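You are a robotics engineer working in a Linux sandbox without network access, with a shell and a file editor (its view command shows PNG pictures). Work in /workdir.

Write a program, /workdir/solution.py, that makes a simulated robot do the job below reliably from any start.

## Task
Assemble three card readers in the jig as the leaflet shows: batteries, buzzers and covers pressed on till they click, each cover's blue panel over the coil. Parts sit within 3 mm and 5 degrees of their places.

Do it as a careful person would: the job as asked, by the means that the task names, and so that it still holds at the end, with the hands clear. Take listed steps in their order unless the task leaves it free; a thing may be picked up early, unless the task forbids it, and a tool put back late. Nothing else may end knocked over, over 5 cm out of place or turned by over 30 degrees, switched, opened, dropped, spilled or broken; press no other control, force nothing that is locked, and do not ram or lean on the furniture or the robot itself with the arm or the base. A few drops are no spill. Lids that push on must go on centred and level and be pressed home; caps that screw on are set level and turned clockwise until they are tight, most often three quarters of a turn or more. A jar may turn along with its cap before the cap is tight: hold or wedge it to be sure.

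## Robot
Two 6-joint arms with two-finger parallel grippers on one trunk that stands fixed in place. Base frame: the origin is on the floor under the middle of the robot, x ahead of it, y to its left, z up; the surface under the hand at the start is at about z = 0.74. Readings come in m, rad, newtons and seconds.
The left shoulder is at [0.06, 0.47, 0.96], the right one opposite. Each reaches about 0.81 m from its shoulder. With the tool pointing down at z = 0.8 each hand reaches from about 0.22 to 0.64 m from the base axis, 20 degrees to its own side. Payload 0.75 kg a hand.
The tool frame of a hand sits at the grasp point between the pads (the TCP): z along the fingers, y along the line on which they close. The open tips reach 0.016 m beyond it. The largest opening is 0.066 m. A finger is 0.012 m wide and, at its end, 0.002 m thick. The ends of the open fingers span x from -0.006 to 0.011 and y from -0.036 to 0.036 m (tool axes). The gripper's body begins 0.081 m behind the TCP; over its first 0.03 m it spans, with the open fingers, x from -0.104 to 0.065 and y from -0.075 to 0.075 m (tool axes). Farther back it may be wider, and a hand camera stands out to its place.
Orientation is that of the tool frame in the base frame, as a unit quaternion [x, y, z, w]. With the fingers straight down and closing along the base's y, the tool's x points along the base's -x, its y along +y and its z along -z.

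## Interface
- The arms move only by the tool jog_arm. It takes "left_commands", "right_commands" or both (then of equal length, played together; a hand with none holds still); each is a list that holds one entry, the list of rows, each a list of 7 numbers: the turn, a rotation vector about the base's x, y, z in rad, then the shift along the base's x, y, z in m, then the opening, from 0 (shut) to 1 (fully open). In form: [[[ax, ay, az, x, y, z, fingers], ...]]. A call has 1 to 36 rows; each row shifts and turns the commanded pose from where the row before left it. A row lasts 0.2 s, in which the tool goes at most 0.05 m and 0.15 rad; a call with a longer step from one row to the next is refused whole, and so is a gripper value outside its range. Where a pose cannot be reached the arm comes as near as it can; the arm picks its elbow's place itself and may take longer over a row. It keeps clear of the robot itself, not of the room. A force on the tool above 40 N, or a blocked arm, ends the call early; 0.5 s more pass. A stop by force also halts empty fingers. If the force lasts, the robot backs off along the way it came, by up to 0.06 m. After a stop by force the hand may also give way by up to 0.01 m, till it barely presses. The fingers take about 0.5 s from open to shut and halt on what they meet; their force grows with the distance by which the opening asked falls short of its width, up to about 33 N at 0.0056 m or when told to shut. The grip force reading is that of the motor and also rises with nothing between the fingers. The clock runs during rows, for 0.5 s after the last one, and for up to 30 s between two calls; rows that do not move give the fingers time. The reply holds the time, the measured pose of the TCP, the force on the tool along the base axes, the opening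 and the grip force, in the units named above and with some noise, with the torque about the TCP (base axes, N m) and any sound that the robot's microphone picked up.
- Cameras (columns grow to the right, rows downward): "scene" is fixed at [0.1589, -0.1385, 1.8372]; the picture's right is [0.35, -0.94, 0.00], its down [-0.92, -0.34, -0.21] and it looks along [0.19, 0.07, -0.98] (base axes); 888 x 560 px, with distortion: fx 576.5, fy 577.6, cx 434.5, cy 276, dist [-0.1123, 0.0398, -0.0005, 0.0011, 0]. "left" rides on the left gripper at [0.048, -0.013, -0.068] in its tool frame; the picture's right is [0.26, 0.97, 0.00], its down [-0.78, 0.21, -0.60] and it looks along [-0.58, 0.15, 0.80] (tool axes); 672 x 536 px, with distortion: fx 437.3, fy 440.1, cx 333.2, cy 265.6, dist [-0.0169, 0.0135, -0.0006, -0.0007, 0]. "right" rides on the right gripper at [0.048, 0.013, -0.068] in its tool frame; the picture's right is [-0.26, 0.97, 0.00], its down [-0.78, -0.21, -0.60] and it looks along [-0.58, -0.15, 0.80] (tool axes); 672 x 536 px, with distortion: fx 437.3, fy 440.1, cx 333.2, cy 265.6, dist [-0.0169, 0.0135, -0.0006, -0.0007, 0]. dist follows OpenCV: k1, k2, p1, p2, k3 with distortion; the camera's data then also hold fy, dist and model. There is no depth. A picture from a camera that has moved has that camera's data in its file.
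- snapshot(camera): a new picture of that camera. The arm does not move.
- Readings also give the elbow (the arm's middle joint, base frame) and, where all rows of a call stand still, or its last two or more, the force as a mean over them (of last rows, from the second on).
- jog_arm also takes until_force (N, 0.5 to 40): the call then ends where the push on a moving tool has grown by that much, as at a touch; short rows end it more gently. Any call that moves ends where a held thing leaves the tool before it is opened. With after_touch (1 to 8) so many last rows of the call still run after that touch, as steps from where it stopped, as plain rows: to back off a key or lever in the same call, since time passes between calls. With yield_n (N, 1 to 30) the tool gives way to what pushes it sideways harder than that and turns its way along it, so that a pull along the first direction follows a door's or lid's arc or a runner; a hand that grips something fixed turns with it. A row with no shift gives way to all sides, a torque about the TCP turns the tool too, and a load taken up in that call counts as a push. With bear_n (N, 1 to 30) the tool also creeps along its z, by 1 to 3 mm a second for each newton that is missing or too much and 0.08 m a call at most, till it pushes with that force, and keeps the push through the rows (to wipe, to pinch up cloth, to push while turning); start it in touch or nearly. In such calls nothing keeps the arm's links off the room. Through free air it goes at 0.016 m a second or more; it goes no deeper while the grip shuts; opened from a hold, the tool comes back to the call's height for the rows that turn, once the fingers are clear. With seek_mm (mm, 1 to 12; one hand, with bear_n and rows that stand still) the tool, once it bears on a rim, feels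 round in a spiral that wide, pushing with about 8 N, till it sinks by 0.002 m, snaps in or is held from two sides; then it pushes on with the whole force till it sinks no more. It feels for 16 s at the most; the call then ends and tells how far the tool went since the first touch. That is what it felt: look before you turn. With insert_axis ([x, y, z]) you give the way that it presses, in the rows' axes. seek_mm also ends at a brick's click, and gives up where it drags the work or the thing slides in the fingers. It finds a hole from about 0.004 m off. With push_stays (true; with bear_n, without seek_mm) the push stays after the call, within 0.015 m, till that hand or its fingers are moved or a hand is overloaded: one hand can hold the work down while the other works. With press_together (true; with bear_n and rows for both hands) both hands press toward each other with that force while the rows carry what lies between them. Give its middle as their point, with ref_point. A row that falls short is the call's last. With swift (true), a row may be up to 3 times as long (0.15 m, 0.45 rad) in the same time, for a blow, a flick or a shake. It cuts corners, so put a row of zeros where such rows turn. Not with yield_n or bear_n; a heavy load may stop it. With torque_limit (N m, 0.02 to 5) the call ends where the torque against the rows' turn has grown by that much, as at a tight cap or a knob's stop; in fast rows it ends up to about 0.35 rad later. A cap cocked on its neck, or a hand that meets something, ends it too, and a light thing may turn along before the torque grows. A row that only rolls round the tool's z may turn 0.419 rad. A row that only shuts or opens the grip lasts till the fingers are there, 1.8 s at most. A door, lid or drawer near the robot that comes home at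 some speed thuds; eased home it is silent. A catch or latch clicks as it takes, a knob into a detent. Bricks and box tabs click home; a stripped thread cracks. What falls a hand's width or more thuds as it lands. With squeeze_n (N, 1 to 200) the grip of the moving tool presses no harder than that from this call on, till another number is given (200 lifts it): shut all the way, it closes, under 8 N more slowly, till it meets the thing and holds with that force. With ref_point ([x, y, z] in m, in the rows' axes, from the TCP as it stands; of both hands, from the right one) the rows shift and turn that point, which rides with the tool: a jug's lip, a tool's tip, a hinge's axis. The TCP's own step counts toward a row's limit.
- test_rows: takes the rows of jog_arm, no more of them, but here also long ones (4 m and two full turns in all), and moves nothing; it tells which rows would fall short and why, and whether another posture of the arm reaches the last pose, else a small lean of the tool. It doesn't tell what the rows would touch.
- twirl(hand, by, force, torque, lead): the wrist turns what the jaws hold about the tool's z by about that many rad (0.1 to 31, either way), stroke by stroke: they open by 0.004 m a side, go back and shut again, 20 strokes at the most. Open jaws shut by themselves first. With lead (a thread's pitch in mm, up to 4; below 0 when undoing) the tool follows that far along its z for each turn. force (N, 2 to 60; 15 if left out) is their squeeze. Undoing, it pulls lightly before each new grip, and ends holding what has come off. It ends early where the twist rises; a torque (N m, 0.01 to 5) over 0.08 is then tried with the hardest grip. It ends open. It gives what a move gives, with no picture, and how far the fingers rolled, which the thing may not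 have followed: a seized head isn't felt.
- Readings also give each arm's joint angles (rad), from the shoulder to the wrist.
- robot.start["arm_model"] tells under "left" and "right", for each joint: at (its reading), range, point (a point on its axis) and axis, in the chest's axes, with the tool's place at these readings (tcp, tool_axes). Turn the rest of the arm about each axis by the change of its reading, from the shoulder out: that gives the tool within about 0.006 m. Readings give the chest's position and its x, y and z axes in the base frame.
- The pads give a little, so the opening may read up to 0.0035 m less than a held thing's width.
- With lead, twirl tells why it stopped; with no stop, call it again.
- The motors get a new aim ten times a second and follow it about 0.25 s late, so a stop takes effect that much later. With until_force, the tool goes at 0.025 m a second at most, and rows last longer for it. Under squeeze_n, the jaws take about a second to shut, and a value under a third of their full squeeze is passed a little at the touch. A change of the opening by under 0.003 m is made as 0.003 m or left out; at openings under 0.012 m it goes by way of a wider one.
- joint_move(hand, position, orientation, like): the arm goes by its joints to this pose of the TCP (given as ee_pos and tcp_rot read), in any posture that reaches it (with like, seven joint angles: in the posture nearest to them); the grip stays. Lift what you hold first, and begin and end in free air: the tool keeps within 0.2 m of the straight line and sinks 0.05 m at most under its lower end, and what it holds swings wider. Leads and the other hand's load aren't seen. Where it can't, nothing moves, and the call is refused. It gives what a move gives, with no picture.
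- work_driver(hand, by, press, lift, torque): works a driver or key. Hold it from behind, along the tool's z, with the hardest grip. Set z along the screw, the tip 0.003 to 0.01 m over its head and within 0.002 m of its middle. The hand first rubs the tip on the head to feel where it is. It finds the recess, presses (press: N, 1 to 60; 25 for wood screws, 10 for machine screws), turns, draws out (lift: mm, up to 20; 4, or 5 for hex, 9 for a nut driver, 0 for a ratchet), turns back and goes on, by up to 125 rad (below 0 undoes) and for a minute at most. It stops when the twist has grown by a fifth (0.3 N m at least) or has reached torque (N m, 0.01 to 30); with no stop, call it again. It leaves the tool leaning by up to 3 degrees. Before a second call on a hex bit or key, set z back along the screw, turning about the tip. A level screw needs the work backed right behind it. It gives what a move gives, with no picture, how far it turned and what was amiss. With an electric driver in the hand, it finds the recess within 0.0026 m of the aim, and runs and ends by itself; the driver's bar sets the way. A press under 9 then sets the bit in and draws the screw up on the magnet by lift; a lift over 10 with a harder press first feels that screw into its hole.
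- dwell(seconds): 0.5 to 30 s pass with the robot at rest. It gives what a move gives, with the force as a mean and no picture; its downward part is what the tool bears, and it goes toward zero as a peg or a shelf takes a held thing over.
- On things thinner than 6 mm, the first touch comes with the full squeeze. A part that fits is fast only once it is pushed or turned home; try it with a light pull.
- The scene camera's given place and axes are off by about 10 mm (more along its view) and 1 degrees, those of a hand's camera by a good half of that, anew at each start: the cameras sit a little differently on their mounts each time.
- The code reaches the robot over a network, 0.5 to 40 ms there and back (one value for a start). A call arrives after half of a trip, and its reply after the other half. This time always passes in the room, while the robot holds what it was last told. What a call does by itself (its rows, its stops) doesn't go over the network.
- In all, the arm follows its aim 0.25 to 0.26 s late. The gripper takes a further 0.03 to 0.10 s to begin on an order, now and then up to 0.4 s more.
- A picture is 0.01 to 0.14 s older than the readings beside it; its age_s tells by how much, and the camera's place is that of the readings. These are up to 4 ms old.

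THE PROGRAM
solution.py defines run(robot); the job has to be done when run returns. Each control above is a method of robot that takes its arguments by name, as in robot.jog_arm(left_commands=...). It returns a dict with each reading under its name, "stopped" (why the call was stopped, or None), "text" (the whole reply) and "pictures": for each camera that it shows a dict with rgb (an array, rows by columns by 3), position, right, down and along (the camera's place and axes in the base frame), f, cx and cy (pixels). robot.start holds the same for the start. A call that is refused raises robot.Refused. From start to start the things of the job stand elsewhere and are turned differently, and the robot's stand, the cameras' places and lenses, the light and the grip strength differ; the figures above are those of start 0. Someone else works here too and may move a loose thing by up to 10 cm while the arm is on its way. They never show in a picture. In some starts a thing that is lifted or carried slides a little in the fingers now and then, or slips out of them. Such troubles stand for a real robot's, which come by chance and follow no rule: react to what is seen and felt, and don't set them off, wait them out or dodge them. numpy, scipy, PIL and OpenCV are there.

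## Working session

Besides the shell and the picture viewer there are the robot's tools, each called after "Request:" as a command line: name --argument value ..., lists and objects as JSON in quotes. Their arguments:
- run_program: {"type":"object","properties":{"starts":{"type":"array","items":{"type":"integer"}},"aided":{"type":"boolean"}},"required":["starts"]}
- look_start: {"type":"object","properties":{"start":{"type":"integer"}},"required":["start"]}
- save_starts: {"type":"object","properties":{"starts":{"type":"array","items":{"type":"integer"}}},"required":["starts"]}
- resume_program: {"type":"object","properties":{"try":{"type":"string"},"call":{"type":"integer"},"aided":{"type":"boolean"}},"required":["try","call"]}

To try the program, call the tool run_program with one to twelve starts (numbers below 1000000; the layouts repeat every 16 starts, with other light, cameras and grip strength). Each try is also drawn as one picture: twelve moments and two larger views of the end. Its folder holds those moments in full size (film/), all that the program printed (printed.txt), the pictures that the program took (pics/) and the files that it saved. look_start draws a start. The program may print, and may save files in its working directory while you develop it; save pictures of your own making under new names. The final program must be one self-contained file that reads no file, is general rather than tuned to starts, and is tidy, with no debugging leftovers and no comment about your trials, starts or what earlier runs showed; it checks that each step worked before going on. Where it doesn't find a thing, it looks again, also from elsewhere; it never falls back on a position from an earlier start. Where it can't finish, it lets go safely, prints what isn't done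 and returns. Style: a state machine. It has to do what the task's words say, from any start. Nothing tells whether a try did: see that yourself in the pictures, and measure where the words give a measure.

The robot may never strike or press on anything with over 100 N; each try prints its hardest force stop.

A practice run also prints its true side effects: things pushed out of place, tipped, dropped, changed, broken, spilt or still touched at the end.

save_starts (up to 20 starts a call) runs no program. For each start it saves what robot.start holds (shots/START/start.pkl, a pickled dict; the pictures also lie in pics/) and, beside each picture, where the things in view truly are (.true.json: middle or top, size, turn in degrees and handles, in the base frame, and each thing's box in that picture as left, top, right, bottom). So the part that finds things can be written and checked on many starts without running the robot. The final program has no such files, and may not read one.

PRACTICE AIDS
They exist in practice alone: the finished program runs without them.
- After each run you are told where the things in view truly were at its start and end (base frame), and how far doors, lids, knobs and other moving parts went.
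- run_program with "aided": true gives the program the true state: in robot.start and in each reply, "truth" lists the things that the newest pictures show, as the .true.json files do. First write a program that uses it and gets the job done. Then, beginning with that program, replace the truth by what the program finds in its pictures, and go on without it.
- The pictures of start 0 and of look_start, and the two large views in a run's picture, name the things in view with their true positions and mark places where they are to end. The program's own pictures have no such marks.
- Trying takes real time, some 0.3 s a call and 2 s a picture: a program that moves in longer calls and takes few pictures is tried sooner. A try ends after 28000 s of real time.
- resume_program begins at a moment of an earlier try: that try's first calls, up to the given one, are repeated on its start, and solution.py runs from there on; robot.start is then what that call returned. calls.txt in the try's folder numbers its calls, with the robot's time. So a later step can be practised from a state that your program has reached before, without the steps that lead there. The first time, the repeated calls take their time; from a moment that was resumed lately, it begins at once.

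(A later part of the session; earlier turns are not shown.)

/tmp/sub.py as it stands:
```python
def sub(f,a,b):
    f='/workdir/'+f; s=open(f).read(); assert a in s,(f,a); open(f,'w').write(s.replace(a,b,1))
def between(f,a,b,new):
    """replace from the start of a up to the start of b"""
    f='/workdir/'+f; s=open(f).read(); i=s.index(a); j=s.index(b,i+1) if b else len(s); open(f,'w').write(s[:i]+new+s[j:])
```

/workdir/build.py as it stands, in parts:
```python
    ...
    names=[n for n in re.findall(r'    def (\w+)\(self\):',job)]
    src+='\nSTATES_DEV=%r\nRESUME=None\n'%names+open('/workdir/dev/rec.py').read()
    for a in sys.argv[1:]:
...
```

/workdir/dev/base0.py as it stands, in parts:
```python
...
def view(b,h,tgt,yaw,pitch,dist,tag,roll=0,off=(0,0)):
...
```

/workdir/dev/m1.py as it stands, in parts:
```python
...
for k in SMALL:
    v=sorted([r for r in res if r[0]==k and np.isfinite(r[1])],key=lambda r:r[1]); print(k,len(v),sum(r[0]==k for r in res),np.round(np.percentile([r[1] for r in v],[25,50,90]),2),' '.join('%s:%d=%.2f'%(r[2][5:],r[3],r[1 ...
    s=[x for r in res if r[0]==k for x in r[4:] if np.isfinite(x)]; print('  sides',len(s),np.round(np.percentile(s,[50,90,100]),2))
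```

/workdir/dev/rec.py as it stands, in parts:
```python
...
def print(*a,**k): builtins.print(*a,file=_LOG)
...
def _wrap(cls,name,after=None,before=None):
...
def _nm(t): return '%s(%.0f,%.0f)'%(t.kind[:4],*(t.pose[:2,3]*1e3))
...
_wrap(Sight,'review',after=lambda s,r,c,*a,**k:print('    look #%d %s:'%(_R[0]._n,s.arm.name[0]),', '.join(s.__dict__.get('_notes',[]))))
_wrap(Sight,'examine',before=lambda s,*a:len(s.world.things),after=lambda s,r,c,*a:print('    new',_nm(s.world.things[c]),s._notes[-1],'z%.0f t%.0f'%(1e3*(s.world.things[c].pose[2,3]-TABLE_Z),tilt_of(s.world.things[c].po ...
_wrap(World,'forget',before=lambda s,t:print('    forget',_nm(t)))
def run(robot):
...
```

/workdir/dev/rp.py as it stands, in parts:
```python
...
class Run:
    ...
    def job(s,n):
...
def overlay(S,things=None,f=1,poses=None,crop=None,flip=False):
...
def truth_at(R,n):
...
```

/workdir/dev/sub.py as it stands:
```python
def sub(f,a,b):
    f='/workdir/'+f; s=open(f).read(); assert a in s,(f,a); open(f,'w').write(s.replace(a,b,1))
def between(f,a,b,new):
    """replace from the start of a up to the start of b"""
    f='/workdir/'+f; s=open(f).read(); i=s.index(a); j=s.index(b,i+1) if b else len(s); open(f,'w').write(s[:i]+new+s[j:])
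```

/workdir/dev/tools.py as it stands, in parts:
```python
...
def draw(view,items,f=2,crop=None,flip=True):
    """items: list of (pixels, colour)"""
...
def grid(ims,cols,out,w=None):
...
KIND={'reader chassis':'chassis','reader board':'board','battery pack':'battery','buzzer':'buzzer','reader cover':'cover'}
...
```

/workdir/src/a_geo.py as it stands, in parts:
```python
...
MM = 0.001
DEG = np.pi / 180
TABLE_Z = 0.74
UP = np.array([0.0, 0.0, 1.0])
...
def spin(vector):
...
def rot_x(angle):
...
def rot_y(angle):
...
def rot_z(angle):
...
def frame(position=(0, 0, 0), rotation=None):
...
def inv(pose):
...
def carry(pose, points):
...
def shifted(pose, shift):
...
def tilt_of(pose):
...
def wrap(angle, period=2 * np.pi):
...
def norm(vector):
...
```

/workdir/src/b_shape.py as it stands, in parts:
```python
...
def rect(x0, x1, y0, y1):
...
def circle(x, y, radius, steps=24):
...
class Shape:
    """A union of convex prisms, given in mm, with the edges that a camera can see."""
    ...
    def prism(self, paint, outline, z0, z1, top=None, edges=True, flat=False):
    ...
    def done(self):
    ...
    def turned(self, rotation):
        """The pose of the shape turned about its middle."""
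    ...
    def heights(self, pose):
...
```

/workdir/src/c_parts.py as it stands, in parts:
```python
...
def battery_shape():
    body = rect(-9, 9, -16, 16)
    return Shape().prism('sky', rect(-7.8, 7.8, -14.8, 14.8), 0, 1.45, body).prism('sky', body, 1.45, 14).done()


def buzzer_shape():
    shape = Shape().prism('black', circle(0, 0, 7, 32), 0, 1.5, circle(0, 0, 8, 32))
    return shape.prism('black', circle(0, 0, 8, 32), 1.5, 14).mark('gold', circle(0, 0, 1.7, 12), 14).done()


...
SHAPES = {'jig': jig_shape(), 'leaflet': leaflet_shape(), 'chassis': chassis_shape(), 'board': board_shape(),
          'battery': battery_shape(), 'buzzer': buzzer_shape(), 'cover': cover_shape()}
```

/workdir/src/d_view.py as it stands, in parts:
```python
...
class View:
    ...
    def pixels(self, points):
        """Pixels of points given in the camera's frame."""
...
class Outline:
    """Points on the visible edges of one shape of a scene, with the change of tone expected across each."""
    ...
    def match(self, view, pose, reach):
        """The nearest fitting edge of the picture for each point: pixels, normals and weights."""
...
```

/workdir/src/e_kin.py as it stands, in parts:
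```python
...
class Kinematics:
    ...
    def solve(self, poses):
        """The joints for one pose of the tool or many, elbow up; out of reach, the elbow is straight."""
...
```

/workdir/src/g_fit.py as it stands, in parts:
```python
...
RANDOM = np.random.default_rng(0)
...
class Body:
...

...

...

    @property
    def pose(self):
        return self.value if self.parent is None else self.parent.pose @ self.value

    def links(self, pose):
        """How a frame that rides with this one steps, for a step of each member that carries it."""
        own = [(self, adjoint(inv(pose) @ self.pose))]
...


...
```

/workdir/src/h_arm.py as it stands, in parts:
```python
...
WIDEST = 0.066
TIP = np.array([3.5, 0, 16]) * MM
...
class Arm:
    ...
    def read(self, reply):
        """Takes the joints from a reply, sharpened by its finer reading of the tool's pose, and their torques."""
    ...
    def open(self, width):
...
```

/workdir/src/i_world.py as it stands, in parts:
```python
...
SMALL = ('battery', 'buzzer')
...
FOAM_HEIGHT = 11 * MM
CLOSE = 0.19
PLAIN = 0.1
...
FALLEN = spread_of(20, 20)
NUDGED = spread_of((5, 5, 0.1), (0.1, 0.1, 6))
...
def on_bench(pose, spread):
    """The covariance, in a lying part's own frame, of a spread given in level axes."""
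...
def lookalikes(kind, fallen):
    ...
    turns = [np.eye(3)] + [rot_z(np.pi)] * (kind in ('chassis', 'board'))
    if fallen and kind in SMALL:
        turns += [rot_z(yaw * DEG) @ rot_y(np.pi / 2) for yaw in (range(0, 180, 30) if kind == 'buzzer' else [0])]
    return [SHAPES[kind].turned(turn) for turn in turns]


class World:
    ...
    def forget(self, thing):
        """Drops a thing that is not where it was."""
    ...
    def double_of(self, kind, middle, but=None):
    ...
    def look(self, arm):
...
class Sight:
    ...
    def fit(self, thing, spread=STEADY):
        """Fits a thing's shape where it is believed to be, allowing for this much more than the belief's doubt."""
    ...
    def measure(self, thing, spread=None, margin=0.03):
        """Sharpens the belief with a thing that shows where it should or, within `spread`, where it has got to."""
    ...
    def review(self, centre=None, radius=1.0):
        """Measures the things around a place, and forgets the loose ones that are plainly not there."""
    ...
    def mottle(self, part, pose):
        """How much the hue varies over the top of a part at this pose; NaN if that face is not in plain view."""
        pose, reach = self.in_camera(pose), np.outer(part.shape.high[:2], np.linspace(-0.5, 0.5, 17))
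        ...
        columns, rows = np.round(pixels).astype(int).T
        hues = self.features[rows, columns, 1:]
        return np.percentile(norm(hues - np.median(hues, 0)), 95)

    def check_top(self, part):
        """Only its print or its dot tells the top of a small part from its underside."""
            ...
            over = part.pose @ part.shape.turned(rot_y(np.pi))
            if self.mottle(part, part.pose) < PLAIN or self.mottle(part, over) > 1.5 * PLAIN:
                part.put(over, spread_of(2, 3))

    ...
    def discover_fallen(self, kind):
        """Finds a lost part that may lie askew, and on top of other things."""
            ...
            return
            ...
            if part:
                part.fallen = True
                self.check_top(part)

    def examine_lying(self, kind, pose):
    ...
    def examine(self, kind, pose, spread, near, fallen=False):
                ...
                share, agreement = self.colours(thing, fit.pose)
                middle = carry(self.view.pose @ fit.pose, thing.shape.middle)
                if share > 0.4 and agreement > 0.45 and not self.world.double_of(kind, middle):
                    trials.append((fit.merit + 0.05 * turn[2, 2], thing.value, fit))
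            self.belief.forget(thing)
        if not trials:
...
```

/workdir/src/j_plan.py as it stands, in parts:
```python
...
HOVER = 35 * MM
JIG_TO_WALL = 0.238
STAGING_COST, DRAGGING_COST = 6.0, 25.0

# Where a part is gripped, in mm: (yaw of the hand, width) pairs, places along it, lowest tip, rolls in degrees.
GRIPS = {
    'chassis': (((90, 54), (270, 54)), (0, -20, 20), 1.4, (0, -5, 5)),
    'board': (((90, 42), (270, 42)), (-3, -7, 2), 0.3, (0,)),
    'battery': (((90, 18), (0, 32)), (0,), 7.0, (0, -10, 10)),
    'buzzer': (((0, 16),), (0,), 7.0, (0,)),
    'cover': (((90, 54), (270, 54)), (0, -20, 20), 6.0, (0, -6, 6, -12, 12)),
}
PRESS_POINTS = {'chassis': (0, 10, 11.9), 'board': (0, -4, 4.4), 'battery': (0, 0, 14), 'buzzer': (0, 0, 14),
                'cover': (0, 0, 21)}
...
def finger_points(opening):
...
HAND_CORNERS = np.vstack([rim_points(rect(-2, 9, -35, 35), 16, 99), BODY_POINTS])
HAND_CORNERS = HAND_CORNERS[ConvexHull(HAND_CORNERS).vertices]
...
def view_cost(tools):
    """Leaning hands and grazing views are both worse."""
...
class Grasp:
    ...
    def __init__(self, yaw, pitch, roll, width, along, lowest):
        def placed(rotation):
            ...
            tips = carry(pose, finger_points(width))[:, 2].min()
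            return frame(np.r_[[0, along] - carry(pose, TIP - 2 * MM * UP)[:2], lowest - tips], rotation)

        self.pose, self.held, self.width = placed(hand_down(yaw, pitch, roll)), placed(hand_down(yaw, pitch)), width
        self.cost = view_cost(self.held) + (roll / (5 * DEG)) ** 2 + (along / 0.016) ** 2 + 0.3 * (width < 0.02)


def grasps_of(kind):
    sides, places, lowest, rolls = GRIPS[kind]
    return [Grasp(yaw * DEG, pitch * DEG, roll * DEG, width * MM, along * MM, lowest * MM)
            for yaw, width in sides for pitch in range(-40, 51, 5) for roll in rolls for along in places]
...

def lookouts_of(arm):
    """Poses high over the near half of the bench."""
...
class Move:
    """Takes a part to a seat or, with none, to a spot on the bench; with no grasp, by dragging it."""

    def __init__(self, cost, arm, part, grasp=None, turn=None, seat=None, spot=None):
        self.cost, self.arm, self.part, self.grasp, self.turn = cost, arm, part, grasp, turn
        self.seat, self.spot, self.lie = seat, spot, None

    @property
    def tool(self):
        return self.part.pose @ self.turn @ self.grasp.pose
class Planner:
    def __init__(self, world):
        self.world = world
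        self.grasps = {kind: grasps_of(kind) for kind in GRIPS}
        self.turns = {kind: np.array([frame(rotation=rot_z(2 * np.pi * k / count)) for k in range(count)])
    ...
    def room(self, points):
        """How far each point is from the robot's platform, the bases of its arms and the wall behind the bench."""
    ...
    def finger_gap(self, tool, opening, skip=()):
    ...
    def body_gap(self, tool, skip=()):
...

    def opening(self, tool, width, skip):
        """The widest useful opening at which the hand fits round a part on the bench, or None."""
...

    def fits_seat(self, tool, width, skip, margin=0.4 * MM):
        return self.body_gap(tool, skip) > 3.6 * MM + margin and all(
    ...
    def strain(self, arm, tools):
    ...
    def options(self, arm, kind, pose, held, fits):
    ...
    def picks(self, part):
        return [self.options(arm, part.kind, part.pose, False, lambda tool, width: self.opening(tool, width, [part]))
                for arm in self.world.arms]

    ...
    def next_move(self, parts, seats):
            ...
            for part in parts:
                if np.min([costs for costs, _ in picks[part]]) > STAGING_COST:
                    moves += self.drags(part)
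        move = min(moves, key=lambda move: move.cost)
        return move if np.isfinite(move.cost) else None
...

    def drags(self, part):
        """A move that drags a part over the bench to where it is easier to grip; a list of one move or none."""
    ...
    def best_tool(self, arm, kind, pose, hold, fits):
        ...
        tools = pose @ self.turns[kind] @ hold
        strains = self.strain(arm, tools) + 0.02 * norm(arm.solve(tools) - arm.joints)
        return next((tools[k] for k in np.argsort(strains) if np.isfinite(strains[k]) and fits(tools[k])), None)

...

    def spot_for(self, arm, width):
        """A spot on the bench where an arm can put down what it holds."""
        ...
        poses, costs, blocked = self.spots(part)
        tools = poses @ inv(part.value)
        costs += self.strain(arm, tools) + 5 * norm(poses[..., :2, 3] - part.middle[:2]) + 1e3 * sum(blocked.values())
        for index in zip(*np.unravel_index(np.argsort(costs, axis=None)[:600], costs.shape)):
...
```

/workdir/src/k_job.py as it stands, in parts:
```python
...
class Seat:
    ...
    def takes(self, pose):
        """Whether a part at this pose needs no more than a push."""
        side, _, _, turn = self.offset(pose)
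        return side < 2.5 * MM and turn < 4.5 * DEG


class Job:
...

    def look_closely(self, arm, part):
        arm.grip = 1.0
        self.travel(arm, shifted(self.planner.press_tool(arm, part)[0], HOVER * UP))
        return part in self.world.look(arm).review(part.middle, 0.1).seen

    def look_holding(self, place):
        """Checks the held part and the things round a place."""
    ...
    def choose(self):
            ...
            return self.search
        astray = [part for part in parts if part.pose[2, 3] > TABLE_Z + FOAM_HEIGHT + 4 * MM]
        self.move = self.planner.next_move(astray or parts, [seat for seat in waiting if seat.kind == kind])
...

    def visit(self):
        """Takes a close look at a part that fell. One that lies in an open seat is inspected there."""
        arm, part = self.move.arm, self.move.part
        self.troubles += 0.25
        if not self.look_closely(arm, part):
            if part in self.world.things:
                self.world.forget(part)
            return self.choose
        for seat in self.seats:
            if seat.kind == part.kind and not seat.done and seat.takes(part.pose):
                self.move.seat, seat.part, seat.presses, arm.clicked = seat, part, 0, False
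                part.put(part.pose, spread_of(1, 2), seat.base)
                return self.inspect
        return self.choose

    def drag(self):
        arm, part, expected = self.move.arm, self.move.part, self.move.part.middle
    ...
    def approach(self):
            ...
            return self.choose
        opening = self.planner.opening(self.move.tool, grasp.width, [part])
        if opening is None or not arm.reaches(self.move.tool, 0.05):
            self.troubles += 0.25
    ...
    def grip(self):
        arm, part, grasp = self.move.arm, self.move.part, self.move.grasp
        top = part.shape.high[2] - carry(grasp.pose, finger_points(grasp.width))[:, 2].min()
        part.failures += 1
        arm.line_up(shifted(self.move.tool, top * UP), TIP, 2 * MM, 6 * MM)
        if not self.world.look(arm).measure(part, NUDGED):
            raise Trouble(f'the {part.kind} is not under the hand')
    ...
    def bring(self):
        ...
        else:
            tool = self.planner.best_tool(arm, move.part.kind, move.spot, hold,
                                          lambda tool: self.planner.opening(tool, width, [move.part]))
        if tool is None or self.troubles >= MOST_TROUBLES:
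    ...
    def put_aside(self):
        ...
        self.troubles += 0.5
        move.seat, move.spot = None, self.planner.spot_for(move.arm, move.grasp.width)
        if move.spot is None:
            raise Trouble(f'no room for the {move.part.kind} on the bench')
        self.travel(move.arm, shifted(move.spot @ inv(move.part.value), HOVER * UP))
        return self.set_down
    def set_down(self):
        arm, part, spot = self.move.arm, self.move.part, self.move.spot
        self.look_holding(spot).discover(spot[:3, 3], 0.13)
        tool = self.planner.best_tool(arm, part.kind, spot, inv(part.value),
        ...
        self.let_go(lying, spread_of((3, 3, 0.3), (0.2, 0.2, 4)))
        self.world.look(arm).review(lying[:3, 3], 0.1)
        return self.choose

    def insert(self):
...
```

View /workdir/v/m2.png

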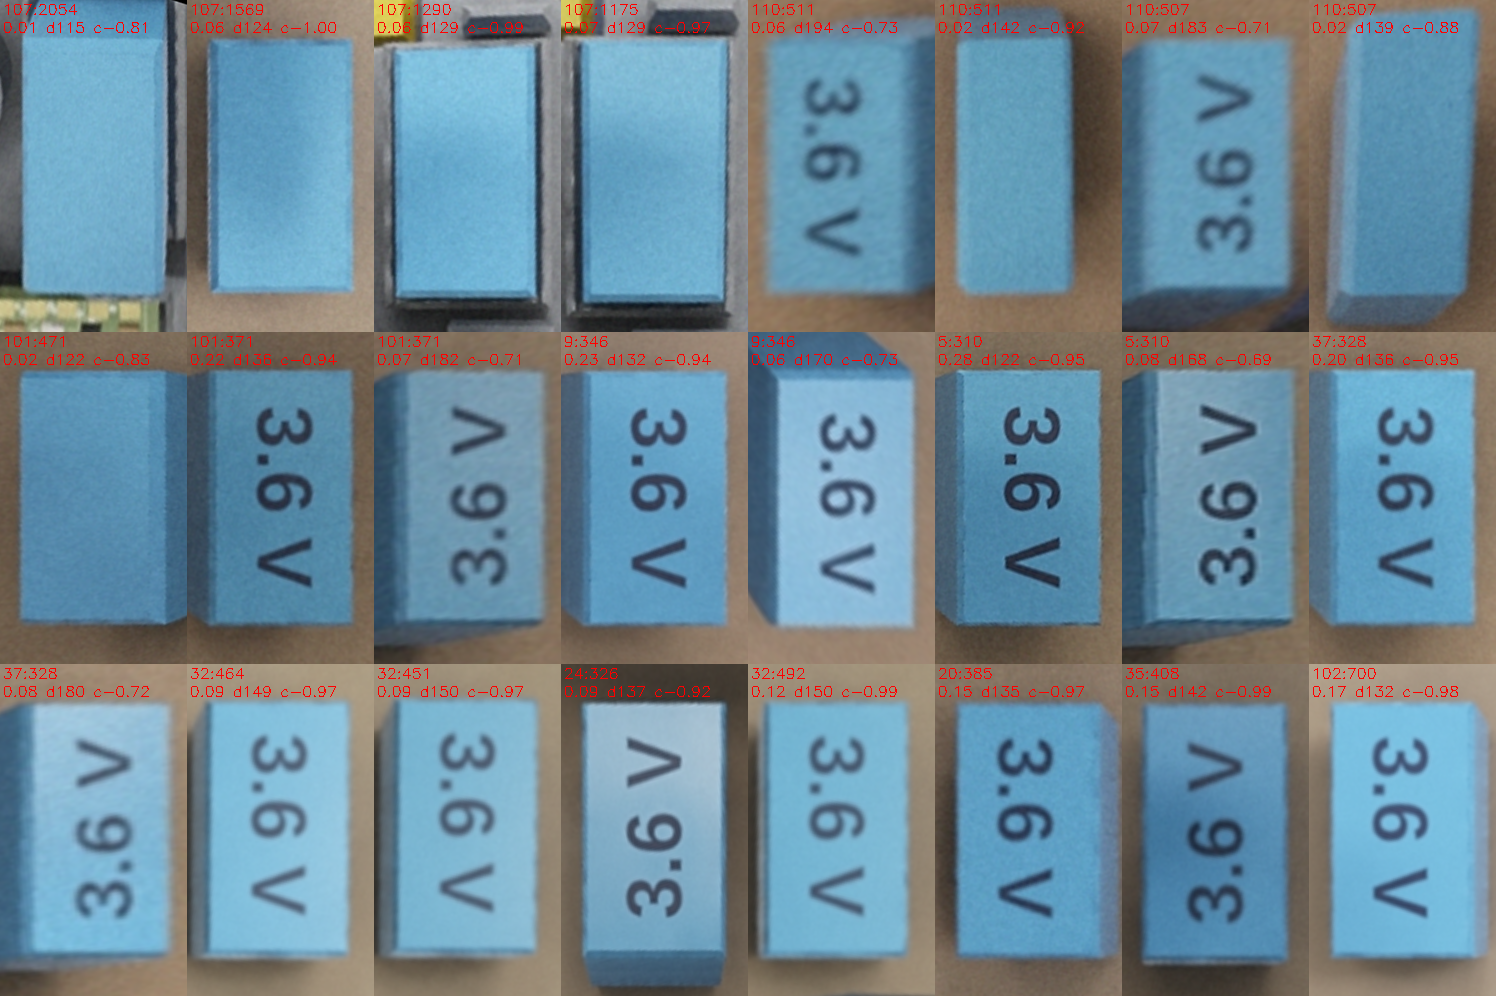

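```bash
cd /workdir && export OMP_NUM_THREADS=1 OPENBLAS_NUM_THREADS=1 && python3 - <<'E'
exec(open('dev/sub.py').read())
sub('src/i_world.py','''How much the hue varies over the top''','''How much fine pattern shows on the top''')
sub('src/i_world.py','''        hues = self.features[rows, columns, 1:]
        return np.percentile(norm(hues - np.median(hues, 0)), 95)''','''        patch = self.features[rows, columns].reshape(17, 17, 3)
        return np.percentile(norm(patch - cv2.blur(patch, (9, 9))), 93)''')
E
sed -i 's/for r in v\[:75\]/for r in v[:42]/' dev/m1.py; python3 dev/m1.py
```

```text
battery 98 99 [0.04 0.48 0.59] 107:1603=0.01 107:1786=0.01 107:2054=0.01 107:1948=0.01 107:1067=0.02 107:1173=0.02 107:832=0.02 107:1407=0.02 110:582=0.02 107:1534=0.02 110:572=0.02 107:953=0.02 107:627=0.02 107:1171=0.02 110:507=0.02 110:511=0.02 101:471=0.02 110:688=0.03 107:1606=0.03 110:688=0.03 107:1720=0.03 107:1405=0.03 107:1290=0.03 107:1569=0.04 107:1175=0.04 107:1065=0.04 110:511=0.27 37:328=0.29 110:507=0.29 9:346=0.31 32:479=0.32 101:371=0.33 32:464=0.33 32:492=0.34 32:451=0.34 5:310=0.40 13:441=0.41 110:513=0.43 35:408=0.44 20:461=0.45 102:609=0.45 102:700=0.45
  sides 23 [0.08 0.13 0.18]
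buzzer 78 96 [0.41 0.44 0.54] 103:855=0.01 103:740=0.01 103:973=0.01 103:1063=0.02 103:858=0.02 103:742=0.02 103:1067=0.02 103:969=0.04 27:708=0.34 110:480=0.35 35:541=0.35 32:686=0.36 32:417=0.36 29:581=0.37 13:587=0.37 43:635=0.38 27:669=0.38 103:677=0.38 30:558=0.40 20:579=0.41 29:543=0.41 32:542=0.41 32:635=0.41 24:437=0.41 107:1606=0.41 2:483=0.41 30:453=0.42 9:521=0.42 9:487=0.42 101:586=0.42 37:555=0.42 17:505=0.42 31:374=0.42 17:468=0.43 30:594=0.43 20:541=0.43 2:447=0.43 31:527=0.44 20:541=0.44 17:431=0.44 103:656=0.44 101:626=0.44
  sides 22 [0.12 0.21 0.25]
```

```bash
cd /workdir && export OMP_NUM_THREADS=1 OPENBLAS_NUM_THREADS=1 && cp -r src src_021 && python3 - <<'E'
exec(open('dev/sub.py').read())
W='src/i_world.py'; P='src/j_plan.py'; J='src/k_job.py'
sub(W,'''    if fallen and kind in SMALL:
        turns += [rot_z(yaw * DEG) @ rot_y(np.pi / 2) for yaw in (range(0, 180, 30) if kind == 'buzzer' else [0])]
''','''    if fallen and kind in SMALL:
        turns += [rot_z(yaw * DEG) @ rot_y(np.pi / 2) for yaw in (range(0, 180, 30) if kind == 'buzzer' else [0])]
        turns += [rot_z(yaw * DEG) @ rot_x(np.pi / 2) for yaw in (0, 60, 120) if kind == 'battery']
''')
sub(W,'''            if self.mottle(part, part.pose) < PLAIN or self.mottle(part, over) > 1.5 * PLAIN:
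''','''            if self.mottle(part, part.pose) < PLAIN or self.mottle(part, over) > 2 * PLAIN:
                part.fallen |= tilt_of(part.pose) < 45 * DEG
''')
sub(P,'''STAGING_COST, DRAGGING_COST = 6.0, 25.0
''','''STAGING_COST, RESCUE_COST, DRAGGING_COST = 6.0, 20.0, 25.0
ROOMY, TIGHT = 1.5 * MM, 0.5 * MM
''')
sub(P,'''PRESS_POINTS =''','''AWKWARD_GRIPS = {
    'chassis': (((90, 54), (270, 54)), (0, -15, 15, -30, 30, -42, 42), 3.0, (0, -10, 10)),
    'board': (((90, 42), (270, 42), (0, 56), (180, 56)), (-3, -12, -21, 5), 1.2, (0, -10, 10, -20, 20)),
    'battery': (((90, 18), (0, 32)), (0, -4, 4), 7.0, (0, -10, 10)),
    'buzzer': (((0, 16),), (0,), 7.0, (0, -10, 10)),
    'cover': (((90, 54), (270, 54)), (0, -15, 15, -30, 30, -42, 42), 11.0, (0, -10, 10)),
}
PRESS_POINTS =''')
sub(P,'''            return frame(np.r_[[0, along] - carry(pose, TIP - 2 * MM * UP)[:2], lowest - tips], rotation)
''','''            place = along * np.abs([np.cos(yaw), np.sin(yaw)])
            return frame(np.r_[place - carry(pose, TIP - 2 * MM * UP)[:2], lowest - tips], rotation)
''')
sub(P,'''        self.cost = view_cost(self.held) + (roll / (5 * DEG)) ** 2 + (along / 0.016) ** 2 + 0.3 * (width < 0.02)
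''','''        self.oddness = (roll / (5 * DEG)) ** 2 + (along / 0.016) ** 2 + 0.3 * (width < 0.02)
        self.cost = view_cost(self.held) + self.oddness
''')
sub(P,'''def grasps_of(kind):
    sides, places, lowest, rolls = GRIPS[kind]
''','''def grasps_of(sides, places, lowest, rolls):
''')
sub(P,'''{kind: grasps_of(kind) for kind in GRIPS}''','''{kind: grasps_of(*grips) for kind, grips in GRIPS.items()}''')
sub(P,'''def lookouts_of(arm):''','''def rests_of(kind, axis):
    """Poses in which a part can be let go on the bench, turned about one of its axes, each with its cost."""
    rests = []
    for angle in (0, 12, -12, 24, -24, 90, -90, 102, -102, 114, -114, 180) if kind in SMALL else (0,):
        rest = SHAPES[kind].turned(spin(angle * DEG * axis))
        cost = 12 * round(abs(angle) / 90) + (wrap(angle, 90) / 17) ** 2
        rests.append((cost, shifted(rest, -SHAPES[kind].heights(rest).min() * UP)))
    return rests


def lookouts_of(arm):''')
sub(P,'''    """Takes a part to a seat or, with none, to a spot on the bench; with no grasp, by dragging it."""

    def __init__(self, cost, arm, part, grasp=None, turn=None, seat=None, spot=None):
        self.cost, self.arm, self.part, self.grasp, self.turn = cost, arm, part, grasp, turn
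        self.seat, self.spot, self.lie = seat, spot, None
''','''    """Takes a part to a seat or, with none, to a spot on the bench; with no grasp, by dragging it.

    `rest` is the part's pose on the spot, `lie` its pose in the seat as it is let go."""

    def __init__(self, cost, arm, part, grasp=None, turn=None, seat=None, spot=None, rest=np.eye(4)):
        self.cost, self.arm, self.part, self.grasp, self.turn = cost, arm, part, grasp, turn
        self.seat, self.spot, self.rest, self.lie = seat, spot, rest, None
''')
between(P,'    def opening(self','    def fits_seat','''    def opening(self, tool, width, skip, margin=ROOMY):
        """The widest useful opening at which the hand fits round a part on the bench, or None."""
        if self.body_gap(tool, skip) < 6 * MM or self.room(carry(tool, HAND_CORNERS)).min() < 8 * MM:
            return None
        for spare in (12, 8, 5):
            opening = min(width + spare * MM, WIDEST)
            gap = self.finger_gap(tool, opening, skip)
            if gap > ROOMY:
                break
        return opening if gap > margin else None

    def grip_opening(self, tool, width, part, margin=ROOMY):
        """The same for a hand that is to come straight down round a part, which may lie askew."""
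        tips = carry(tool, TIP + np.outer([-1, 1], [0, width / 2 + 6 * MM, 0]))
        fits = tips[:, 2].min() > TABLE_Z - 2 * MM and abs(tool[2, 1]) < np.sin(25 * DEG)
        return self.opening(tool, width, [part], margin) if fits else None

''')
sub(P,'''        return [self.options(arm, part.kind, part.pose, False, lambda tool, width: self.opening(tool, width, [part]))
''','''        return [self.options(arm, part.kind, part.pose, False, lambda *hand: self.grip_opening(*hand, part))
''')
sub(P,'''                if np.min([costs for costs, _ in picks[part]]) > STAGING_COST:
                    moves += self.drags(part)
''','''                if np.min([costs for costs, _ in picks[part]]) > STAGING_COST or not part.level:
                    moves += self.rescues(part) + (self.drags(part) if part.level else [])
''')
sub(P,'''    def drags(self, part):''','''    def awkward_picks(self, arm, part, grasps):
        """The best way to grip a part that lies anyhow for each slant of the hand on it: cost, grasp and turn."""
        tumbles = [[part.shape.turned(spin(quarter * np.pi / 2 * grasp.held[:3, 1])) for grasp in grasps]
                   for quarter in range(4 if part.kind in SMALL else 1)]
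        turns = self.turns[part.kind][:, None, None] @ np.array(tumbles)
        tools = part.pose @ turns @ np.array([grasp.pose for grasp in grasps])
        costs = self.strain(arm, tools) + view_cost(tools) + [0.3 * grasp.oddness for grasp in grasps]
        costs += (np.maximum(np.abs(tools[..., 2, 1]) - np.sin(13 * DEG), 0) / 0.08) ** 2
        picks = {}
        for t, q, g in zip(*np.unravel_index(np.argsort(costs, axis=None)[:(costs < 30).sum()], costs.shape)):
            slant, grasp = (q, *np.round(grasps[g].held[:3, :3].ravel(), 3)), grasps[g]
            if slant not in picks and self.grip_opening(tools[t, q, g], grasp.width, part, TIGHT):
                tight = self.grip_opening(tools[t, q, g], grasp.width, part) is None
                picks[slant] = costs[t, q, g] + 3 * tight, grasp, turns[t, q, g]
        return picks.values()

    def rescues(self, part):
        """A move that lays an awkward part on open bench, upright or nearer to it; a list of one move or none."""
        poses, cramped, blocked = self.spots(part)
        cramped += 1e3 * sum(blocked.values()) + 5 * norm(poses[..., :2, 3] - [0.35, 0]) + 2 * part.failures
        some = RANDOM.permutation(np.flatnonzero(cramped < 1e3))[:1500]
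        poses, cramped, grasps = poses.reshape(-1, 4, 4)[some], cramped.ravel()[some], grasps_of(*AWKWARD_GRIPS[part.kind])
        ways = [(cost + more + view_cost(rest @ turn @ grasp.held), arm, grasp, turn, rest)
                for arm in self.world.arms for cost, grasp, turn in self.awkward_picks(arm, part, grasps)
                for more, rest in rests_of(part.kind, (turn @ grasp.held)[:3, 1])]
        moves, least = [], 60.0
        for cost, arm, grasp, turn, rest in sorted(ways, key=lambda way: way[0]):
            if cost < least:
                tools = poses @ rest @ turn @ grasp.held
                costs = cost + cramped + self.strain(arm, tools) + (1 + poses[:, 0, :3] @ rest[:3, 2])
                for k in np.argsort(costs)[:min((costs < least).sum(), 20)]:
                    if self.opening(tools[k], grasp.width, [part]):
                        moves, least = [Move(RESCUE_COST + costs[k], arm, part, grasp, turn, None, poses[k], rest)], costs[k]
                        break
        return moves

    def drags(self, part):''')
sub(P,'''        strains = self.strain(arm, tools) + 0.02 * norm(arm.solve(tools) - arm.joints)
''','''        strains = self.strain(arm, tools) + 0.02 * norm(arm.solve(tools) - arm.joints) + 20 * tools[:, 2, 1] ** 2
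''')
sub(P,'''    def spot_for(self, arm, width):''','''    def spot_for(self, arm, width, rest):''')
sub(P,'''        tools = poses @ inv(part.value)
''','''        tools = poses @ rest @ inv(part.value)
''')
sub('src/g_fit.py','''    @property
    def loose(self):''','''    @property
    def level(self):
        return tilt_of(self.pose) < 8 * DEG

    @property
    def loose(self):''')
sub(J,'''part.pose[2, 3] > TABLE_Z + FOAM_HEIGHT + 4 * MM]''','''part.pose[2, 3] > TABLE_Z + FOAM_HEIGHT + 4 * MM or not part.level]''')
sub(J,'''        opening = self.planner.opening(self.move.tool, grasp.width, [part])
''','''        opening = self.planner.grip_opening(self.move.tool, grasp.width, part, TIGHT)
''')
sub(J,'''        top = part.shape.high[2] - carry(grasp.pose, finger_points(grasp.width))[:, 2].min()
''','''        tips = carry(self.move.tool, finger_points(grasp.width))[:, 2].min()
        top = min(part.shape.heights(part.pose).max() - tips, HOVER - 12 * MM)
''')
sub(J,'''.measure(part, NUDGED):''','''.measure(part, on_bench(part.pose, NUDGED)):''')
sub(J,'''            tool = self.planner.best_tool(arm, move.part.kind, move.spot, hold,
''','''            tool = self.planner.best_tool(arm, move.part.kind, move.spot @ move.rest, hold,
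''')
sub(J,'''self.planner.spot_for(move.arm, move.grasp.width)''','''self.planner.spot_for(move.arm, move.grasp.width, move.rest)''')
sub(J,'''shifted(move.spot @ inv(move.part.value), HOVER * UP)''','''shifted(move.spot @ move.rest @ inv(move.part.value), HOVER * UP)''')
sub(J,'''        arm, part, spot = self.move.arm, self.move.part, self.move.spot
        self.look_holding(spot)''','''        arm, part, spot = self.move.arm, self.move.part, self.move.spot @ self.move.rest
        self.look_holding(spot)''')
sub(J,'''        self.world.look(arm).review(lying[:3, 3], 0.1)
        return self.choose
''','''        if tilt_of(spot) > 5 * DEG:
            self.world.forget(part)
        self.world.look(arm).review(lying[:3, 3], 0.1).discover_fallen(part.kind)
        return self.choose
''')
between(J,'    def look_closely(','    def look_holding','''    def look_closely(self, arm, part):
        arm.grip = 1.0
        self.travel(arm, shifted(self.planner.press_tool(arm, part)[0], HOVER * UP))
        return self.world.look(arm)

''')
between(J,'    def visit(self):','        for seat in self.seats:\n            if seat.kind == part.kind and not','''    def visit(self):
        """Takes a close look at a part that fell. One that lies in an open seat is inspected there."""
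        arm, part, place = self.move.arm, self.move.part, self.move.part.middle
        self.troubles += 0.25
        sight = self.look_closely(arm, part)
        if part.kind in SMALL:
            self.world.forget(part)
        sight.review(place, 0.1).discover_fallen(part.kind)
        found = [thing for thing in sight.seen & set(self.world.loose(part.kind)) if norm(thing.middle - place) < 0.04]
        if not found:
            if part in self.world.things:
                self.world.forget(part)
            return self.choose
        part = self.move.part = min(found, key=lambda thing: norm(thing.middle - place))
        part.fallen = False
''')
sub(J,'''        if not self.look_closely(arm, part):
            return self.choose
        point''','''        if part not in self.look_closely(arm, part).review(expected, 0.1).seen:
            return self.choose
        point''')
sub(J,'''        side, _, _, turn = self.offset(pose)
        return side < 2.5 * MM and turn < 4.5 * DEG
''','''        side, _, tilt, turn = self.offset(pose)
        return side < 2.5 * MM and turn < 4.5 * DEG and tilt < 45 * DEG
''')
sub('dev/rec.py',"'FALLEN' if a[2] is FALLEN else ''","'FALLEN' if a[2] is FALLEN else ''")
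sub('dev/rec.py',"m.cost)\n","m.cost)+(' turn %.0f rest %.0f'%(tilt_of(m.turn)/DEG,tilt_of(m.rest)/DEG) if tilt_of(m.turn)+tilt_of(m.rest)>0.1 else '')\n")
sub('dev/rec.py',"_wrap(World,'forget'","_wrap(Sight,'check_top',before=lambda s,t:t.pose[:3,2].copy(),after=lambda s,r,c,t:print('    FLIPPED',_nm(t),'t%.0f'%(tilt_of(t.pose)/DEG)) if c@t.pose[:3,2]<0 else None)\n_wrap(World,'forget'")
E
cat > dev/p2.py <<'E'
exec(open('/workdir/dev/rp.py').read())
for a in sys.argv[1:]:
    r,n=a.split(':'); R=Run(r); n=min([k for k in R.snaps if k>=int(n)]); j=R.job(n); w=j.world; P=Planner(w); j.planner=P
    waiting=[s for s in j.seats if not s.done]; kind=waiting[0].kind
    S=R.sight(n); w=S.world; j=S.job; P=Planner(w); waiting=[s for s in j.seats if not s.done]
    if os.environ.get('RE'):
        for t in w.loose(kind):
            if norm(t.middle-S.view.pose[:3,3])<CLOSE and (t.pose[2,3]>TABLE_Z+0.004 or not t.level): w.forget(t)
        S.review().discover_fallen(kind)
    parts=w.loose(kind); print(a,n,kind,[(np.round(t.middle*1e3),round(tilt_of(t.pose)/DEG)) for t in parts])
    astray=[p for p in parts if p.pose[2,3]>TABLE_Z+FOAM_HEIGHT+4*MM or not p.level]
    t=time.time(); m=P.next_move(astray or parts,[s for s in waiting if s.kind==kind]); t=time.time()-t
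    if m is None: print('   none %.1fs'%t); continue
    T=m.tool if m.grasp else np.eye(4)
    print('   %.1fs cost %.1f'%(t,m.cost),m.arm.name,'seat' if m.seat else np.round(m.spot[:2,3]*1e3),'drag' if not m.grasp else 'w%.0f odd%.1f lean %.0f closing %.0f turn %.0f rest %.0f open %s'%(m.grasp.width*1e3,m.grasp.oddness,180-tilt_of(T)/DEG,np.arcsin(T[2,1])/DEG,tilt_of(m.turn)/DEG,tilt_of(m.rest)/DEG,P.grip_opening(T,m.grasp.width,m.part,TIGHT)))
E
python3 dev/p2.py 021_start104:275 021_start106:117 021_start108:285 021_start103:634; RE=1 python3 dev/p2.py 021_start110:572 021_start110:511 021_start107:627 021_start107:953 021_start107:1569 021_start101:471 021_start103:634 021_start103:740
```

```text
021_start104:275 275 board [(array([313., 384., 757.]), 0), (array([476.,  73., 779.]), 12)]
   5.5s cost 21.8 left [300.  40.] w56 odd0.6 lean 3 closing 2 turn 0 rest 0 open 0.066
021_start106:117 117 chassis [(array([571., 306., 749.]), 0), (array([441.,  43., 769.]), 9)]
   5.0s cost 23.5 left [430. 210.] w54 odd4.0 lean 5 closing -3 turn 0 rest 0 open 0.066
021_start108:285 285 board [(array([319., 230., 757.]), 0), (array([319., 152., 756.]), 0), (array([470., -45., 768.]), 34)]
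   5.0s cost 22.8 right [270. -90.] w56 odd0.1 lean 1 closing -1 turn 0 rest 0 open 0.064
021_start103:634 634 buzzer [(array([ 386., -135.,  747.]), 0), (array([ 326., -292.,  747.]), 0), (array([ 513., -237.,  781.]), 7)]
   0.3s cost 0.3 right seat w16 odd0.3 lean 7 closing 7 turn 0 rest 0 open 0.028
021_start110:572 572 battery [(array([ 431., -133.,  730.]), 8), (array([563., -53., 757.]), 173), (array([558., -57., 765.]), 70)]
   4.4s cost 34.0 right [390. -20.] w18 odd4.4 lean 23 closing 10 turn 90 rest 90 open 0.030000000000000002
021_start110:511 511 battery [(array([ 453., -211.,  747.]), 0), (array([463., -51., 747.]), 0), (array([ 432., -134.,  727.]), 171)]
   none 1.7s
021_start107:627 627 battery [(array([339., 105., 747.]), 180)]
   1.8s cost 36.6 right [330. -40.] w32 odd0.0 lean 25 closing -0 turn 180 rest 114 open 0.044
021_start107:953 953 battery [(array([529., -35., 773.]), 175)]
   2.3s cost 39.4 right [340.  40.] w18 odd0.3 lean 31 closing 5 turn 180 rest 102 open 0.023000000000000003
021_start107:1569 1569 battery [(array([479.,  50., 747.]), 180)]
   2.3s cost 38.4 left [340.   0.] w32 odd0.0 lean 45 closing -0 turn 90 rest 114 open 0.044
021_start101:471 471 battery [(array([508.,  80., 747.]), 180)]
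   1.7s cost 36.7 left [290.  70.] w32 odd0.0 lean 25 closing -0 turn 180 rest 114 open 0.044
021_start103:634 634 buzzer [(array([ 386., -135.,  747.]), 0), (array([ 326., -292.,  747.]), 0), (array([ 513., -238.,  779.]), 92), (array([ 512., -241.,  786.]), 92)]
   2.1s cost 26.1 right [280. -40.] w16 odd0.3 lean 22 closing 0 turn 90 rest 24 open 0.028
021_start103:740 740 buzzer [(array([ 466., -186.,  756.]), 171), (array([ 514., -239.,  780.]), 91), (array([ 538., -230.,  782.]), 85)]
   4.2s cost 24.8 right [280. -20.] w16 odd0.3 lean 25 closing 3 turn 90 rest 24 open 0.024
```

```bash
cd /workdir && export OMP_NUM_THREADS=1 OPENBLAS_NUM_THREADS=1 && python3 - <<'E'
exec(open('dev/sub.py').read())
W='src/i_world.py'
sub(W,'''                part.fallen = True
                self.check_top(part)
''','''                part.fallen = True
                return self.check_top(part)
''')
sub(W,'''                middle = carry(self.view.pose @ fit.pose, thing.shape.middle)
                if share > 0.4 and agreement > 0.45 and not self.world.double_of(kind, middle):
''','''                middle = carry(self.view.pose @ fit.pose, thing.shape.middle)
                sunk = fallen and thing.shape.heights(self.view.pose @ fit.pose).min() < TABLE_Z - 6 * MM
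                if share > 0.4 and agreement > 0.45 and not sunk and not self.world.double_of(kind, middle):
''')
E
cat > dev/s2.py <<'E'
exec(open('/workdir/dev/rp.py').read())
_fs=fit_shape
ims=[]
for a in sys.argv[2:]:
    r,n=a.split(':'); R=Run(r); S=R.sight(int(n)); w=S.world; kind=sys.argv[1]; print(a)
    def fit_shape(view,shape,o,e,p):
        f=_fs(view,shape,o,e,p)
        if f and shape is SHAPES[kind] and LOG: P=view.pose@f.pose; print('   ',np.round(carry(P,shape.middle)*1e3),'low %.0f t%.0f q%.2f m%.2f n%d'%(1e3*(shape.heights(P).min()-TABLE_Z),tilt_of(P)/DEG,f.quality,f.merit,f.count))
        return f
    LOG=False
    near=sorted(w.loose(kind),key=lambda t:norm(t.middle-S.view.pose[:3,3]))
    if near and norm(near[0].middle-S.view.pose[:3,3])<CLOSE: w.forget(near[0])
    S.review(); LOG=True; c=len(w.things); S.discover_fallen(kind)
    for t in w.things[c:]:
        print('  ->',np.round(t.middle*1e3),round(tilt_of(t.pose)/DEG)); px=S.view.pixels(carry(inv(S.view.pose),t.middle))
        ims.append(overlay(S,[t],2,crop=(px[0]-90,px[1]-90,px[0]+90,px[1]+90)))
    T=[t for t in truth_at(R,int(n)) if KIND.get(t['name'])==kind]; print('  truth',[(np.round(np.array(t['centre'])*1e3),t.get('size')) for t in T])
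grid(ims,4,'s2.png')
E
python3 dev/s2.py battery 021_start110:511 021_start110:572 021_start110:582 021_start101:471 021_start107:627; python3 dev/s2.py buzzer 021_start103:634 >/dev/null;  python3 dev/s2.py battery 021_start110:511 021_start110:572 021_start110:582 021_start101:471 021_start107:627 >/dev/null
```

```text
021_start110:511
    [ 432. -133.  727.] low -22 t9 q0.71 m0.69 n79
    [ 427. -126.  770.] low 20 t86 q0.46 m0.44 n140
    [ 431. -132.  725.] low -33 t119 q0.59 m0.54 n117
    [ 426. -125.  763.] low 5 t88 q0.59 m0.57 n120
    [ 427. -125.  763.] low 5 t86 q0.55 m0.49 n118
    [ 434. -140.  728.] low -20 t6 q0.57 m0.53 n77
    [ 431. -134.  741.] low -13 t73 q0.58 m0.54 n118
    [ 437. -147.  743.] low -15 t103 q0.32 m0.31 n126
    [ 430. -138.  762.] low 5 t90 q0.19 m0.16 n114
    [ 439. -145.  741.] low -16 t96 q0.29 m0.28 n123
  truth [(array([ 448., -211.,  747.]), [0.018, 0.032, 0.015]), (array([ 424., -130.,  749.]), [0.018, 0.032, 0.015]), (array([458., -52., 747.]), [0.018, 0.032, 0.015])]
021_start110:572
    [563. -53. 757.] low 9 t7 q0.98 m0.96 n53
    [560. -62. 774.] low 24 t77 q0.53 m0.51 n124
    [562. -55. 749.] low -8 t83 q0.27 m0.23 n55
    [566. -61. 772.] low 15 t80 q0.21 m0.20 n107
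    [559. -62. 769.] low 12 t81 q0.48 m0.47 n99
  -> [563. -53. 756.] 173
  truth [(array([ 527., -168.,  774.]), [0.018, 0.032, 0.015]), (array([ 424., -130.,  749.]), [0.018, 0.032, 0.015]), (array([558., -54., 759.]), [0.018, 0.032, 0.015])]
021_start110:582
    [ 430. -130.  739.] low -8 t3 q0.71 m0.70 n62
    [ 427. -132.  767.] low 17 t79 q0.72 m0.70 n112
    [ 429. -125.  732.] low -26 t72 q0.54 m0.52 n107
    [ 426. -126.  760.] low 3 t80 q0.81 m0.79 n78
    [ 423. -128.  758.] low 0 t81 q0.37 m0.36 n124
  -> [ 426. -126.  760.] 79
  truth [(array([ 527., -168.,  774.]), [0.018, 0.032, 0.015]), (array([ 424., -130.,  749.]), [0.018, 0.032, 0.015]), (array([558., -54., 759.]), [0.018, 0.032, 0.015])]
021_start101:471
    [508.  80. 747.] low -0 t0 q1.00 m0.99 n132
    [508.  81. 750.] low -0 t81 q0.73 m0.72 n162
    [504.  70. 733.] low -24 t86 q0.34 m0.30 n117
    [490.  97. 769.] low 13 t85 q0.62 m0.57 n150
    [512.  86. 749.] low -10 t110 q0.48 m0.43 n115
  -> [508.  80. 747.] 179
  truth [(array([ 477., -168.,  774.]), [0.018, 0.032, 0.015]), (array([478., -78., 774.]), [0.018, 0.032, 0.015]), (array([508.,  86., 747.]), [0.018, 0.032, 0.015])]
021_start107:627
    [339. 105. 746.] low -1 t0 q1.00 m1.00 n64
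    [339. 105. 745.] low -6 t66 q0.59 m0.57 n148
    [335. 106. 740.] low -17 t62 q0.66 m0.63 n122
    [343. 102. 763.] low 6 t86 q0.44 m0.42 n150
    [329. 106. 738.] low -21 t78 q0.50 m0.47 n115
  -> [339. 105. 746.] 179
  truth [(array([338., 103., 747.]), [0.018, 0.032, 0.015]), (array([ 529., -217.,  774.]), [0.018, 0.032, 0.015]), (array([ 529., -127.,  775.]), [0.018, 0.032, 0.015])]
```

View /workdir/v/s2.png

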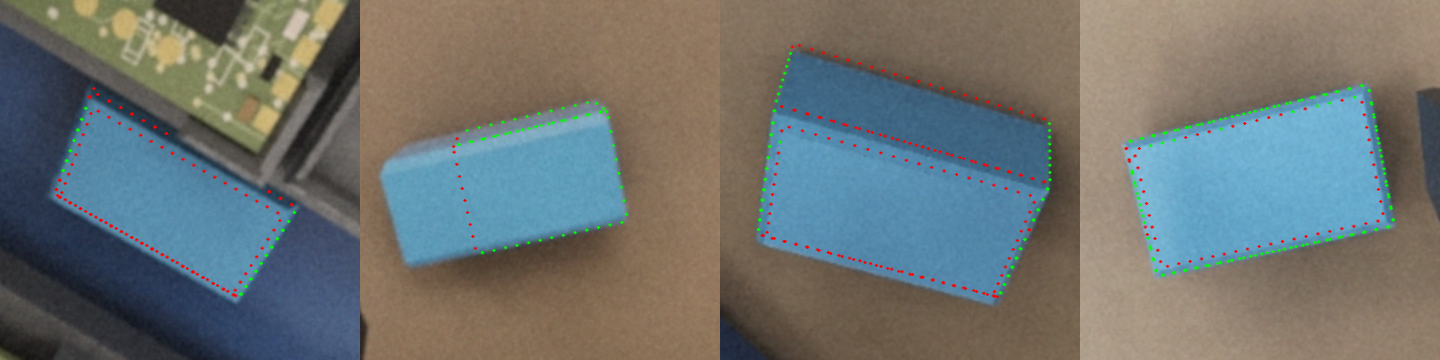

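```bash
cd /workdir && export OMP_NUM_THREADS=1 OPENBLAS_NUM_THREADS=1 && python3 - <<'E'
exec(open('dev/sub.py').read())
sub('src/c_parts.py','''    return Shape().prism('sky', rect(-7.8, 7.8, -14.8, 14.8), 0, 1.45, body).prism('sky', body, 1.45, 14).done()
''','''    shape = Shape().prism('sky', rect(-7.8, 7.8, -14.8, 14.8), 0, 1.45, body, edges=False)
    return shape.prism('sky', body, 1.45, 14).done()
''')
sub('src/c_parts.py',"0, 1.5, circle(0, 0, 8, 32))","0, 1.5, circle(0, 0, 8, 32), edges=False)")
E
cat > dev/s3.py <<'E'
exec(open('/workdir/dev/rp.py').read())
_fs=fit_shape
ims=[]
for a in sys.argv[2:]:
    r,n=a.split(':'); R=Run(r); S=R.sight(int(n)); w=S.world; kind=sys.argv[1]; print(a)
    def fit_shape(view,shape,o,e,p):
        f=_fs(view,shape,o,e,p)
        if f and shape is SHAPES[kind] and LOG:
            P=view.pose@f.pose; print('   ',np.round(carry(view.pose@e,shape.middle)*1e3),np.round(carry(P,shape.middle)*1e3),'low %.0f t%.0f q%.2f m%.2f n%d'%(1e3*(shape.heights(P).min()-TABLE_Z),tilt_of(P)/DEG,f.quality,f.merit,f.count))
            px=view.pixels(carry(e,shape.middle)); items=[]
            for Q,good in((e,(255,0,255)),(f.pose,(0,255,0))):
                ol=Outline(view,[(shape,Q)]+o,0); q=view.pixels(carry(Q,ol.points)); fo,no,wt=ol.match(view,Q,3); ok=(np.abs(((fo-q)*no).sum(1))<1.2)&(wt>0.1)|(Q is e)
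                items+=[(q[ok],good),(q[~ok],(0,0,255))]
            ims.append(draw(view,items,1.6,(px[0]-90,px[1]-90,px[0]+90,px[1]+90),False))
        return f
    LOG=False
    near=sorted(w.loose(kind),key=lambda t:norm(t.middle-S.view.pose[:3,3]))
    if near and norm(near[0].middle-S.view.pose[:3,3])<CLOSE: w.forget(near[0])
    S.review(); LOG=True; c=len(w.things); S.discover_fallen(kind)
grid(ims,5,'s2.png')
E
python3 dev/s3.py battery 021_start110:511 021_start110:582
```

```text
021_start110:511
    [ 430. -131.  747.] [ 435. -140.  728.] low -20 t5 q0.67 m0.65 n67
    [ 430. -131.  747.] [ 426. -126.  770.] low 20 t91 q0.76 m0.73 n81
    [ 430. -131.  747.] [ 433. -138.  738.] low -19 t97 q0.63 m0.61 n59
    [ 430. -131.  747.] [ 428. -126.  763.] low 6 t85 q0.84 m0.82 n71
    [ 430. -131.  747.] [ 428. -126.  763.] low 6 t85 q0.84 m0.78 n75
021_start110:582
    [ 430. -129.  747.] [ 432. -130.  729.] low -20 t6 q0.81 m0.80 n80
    [ 430. -129.  747.] [ 426. -132.  767.] low 18 t83 q0.71 m0.68 n67
    [ 430. -129.  747.] [ 430. -125.  733.] low -26 t69 q0.60 m0.57 n80
    [ 430. -129.  747.] [ 425. -128.  761.] low 4 t84 q0.53 m0.51 n47
    [ 430. -129.  747.] [ 424. -126.  753.] low -4 t91 q0.61 m0.56 n42
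```

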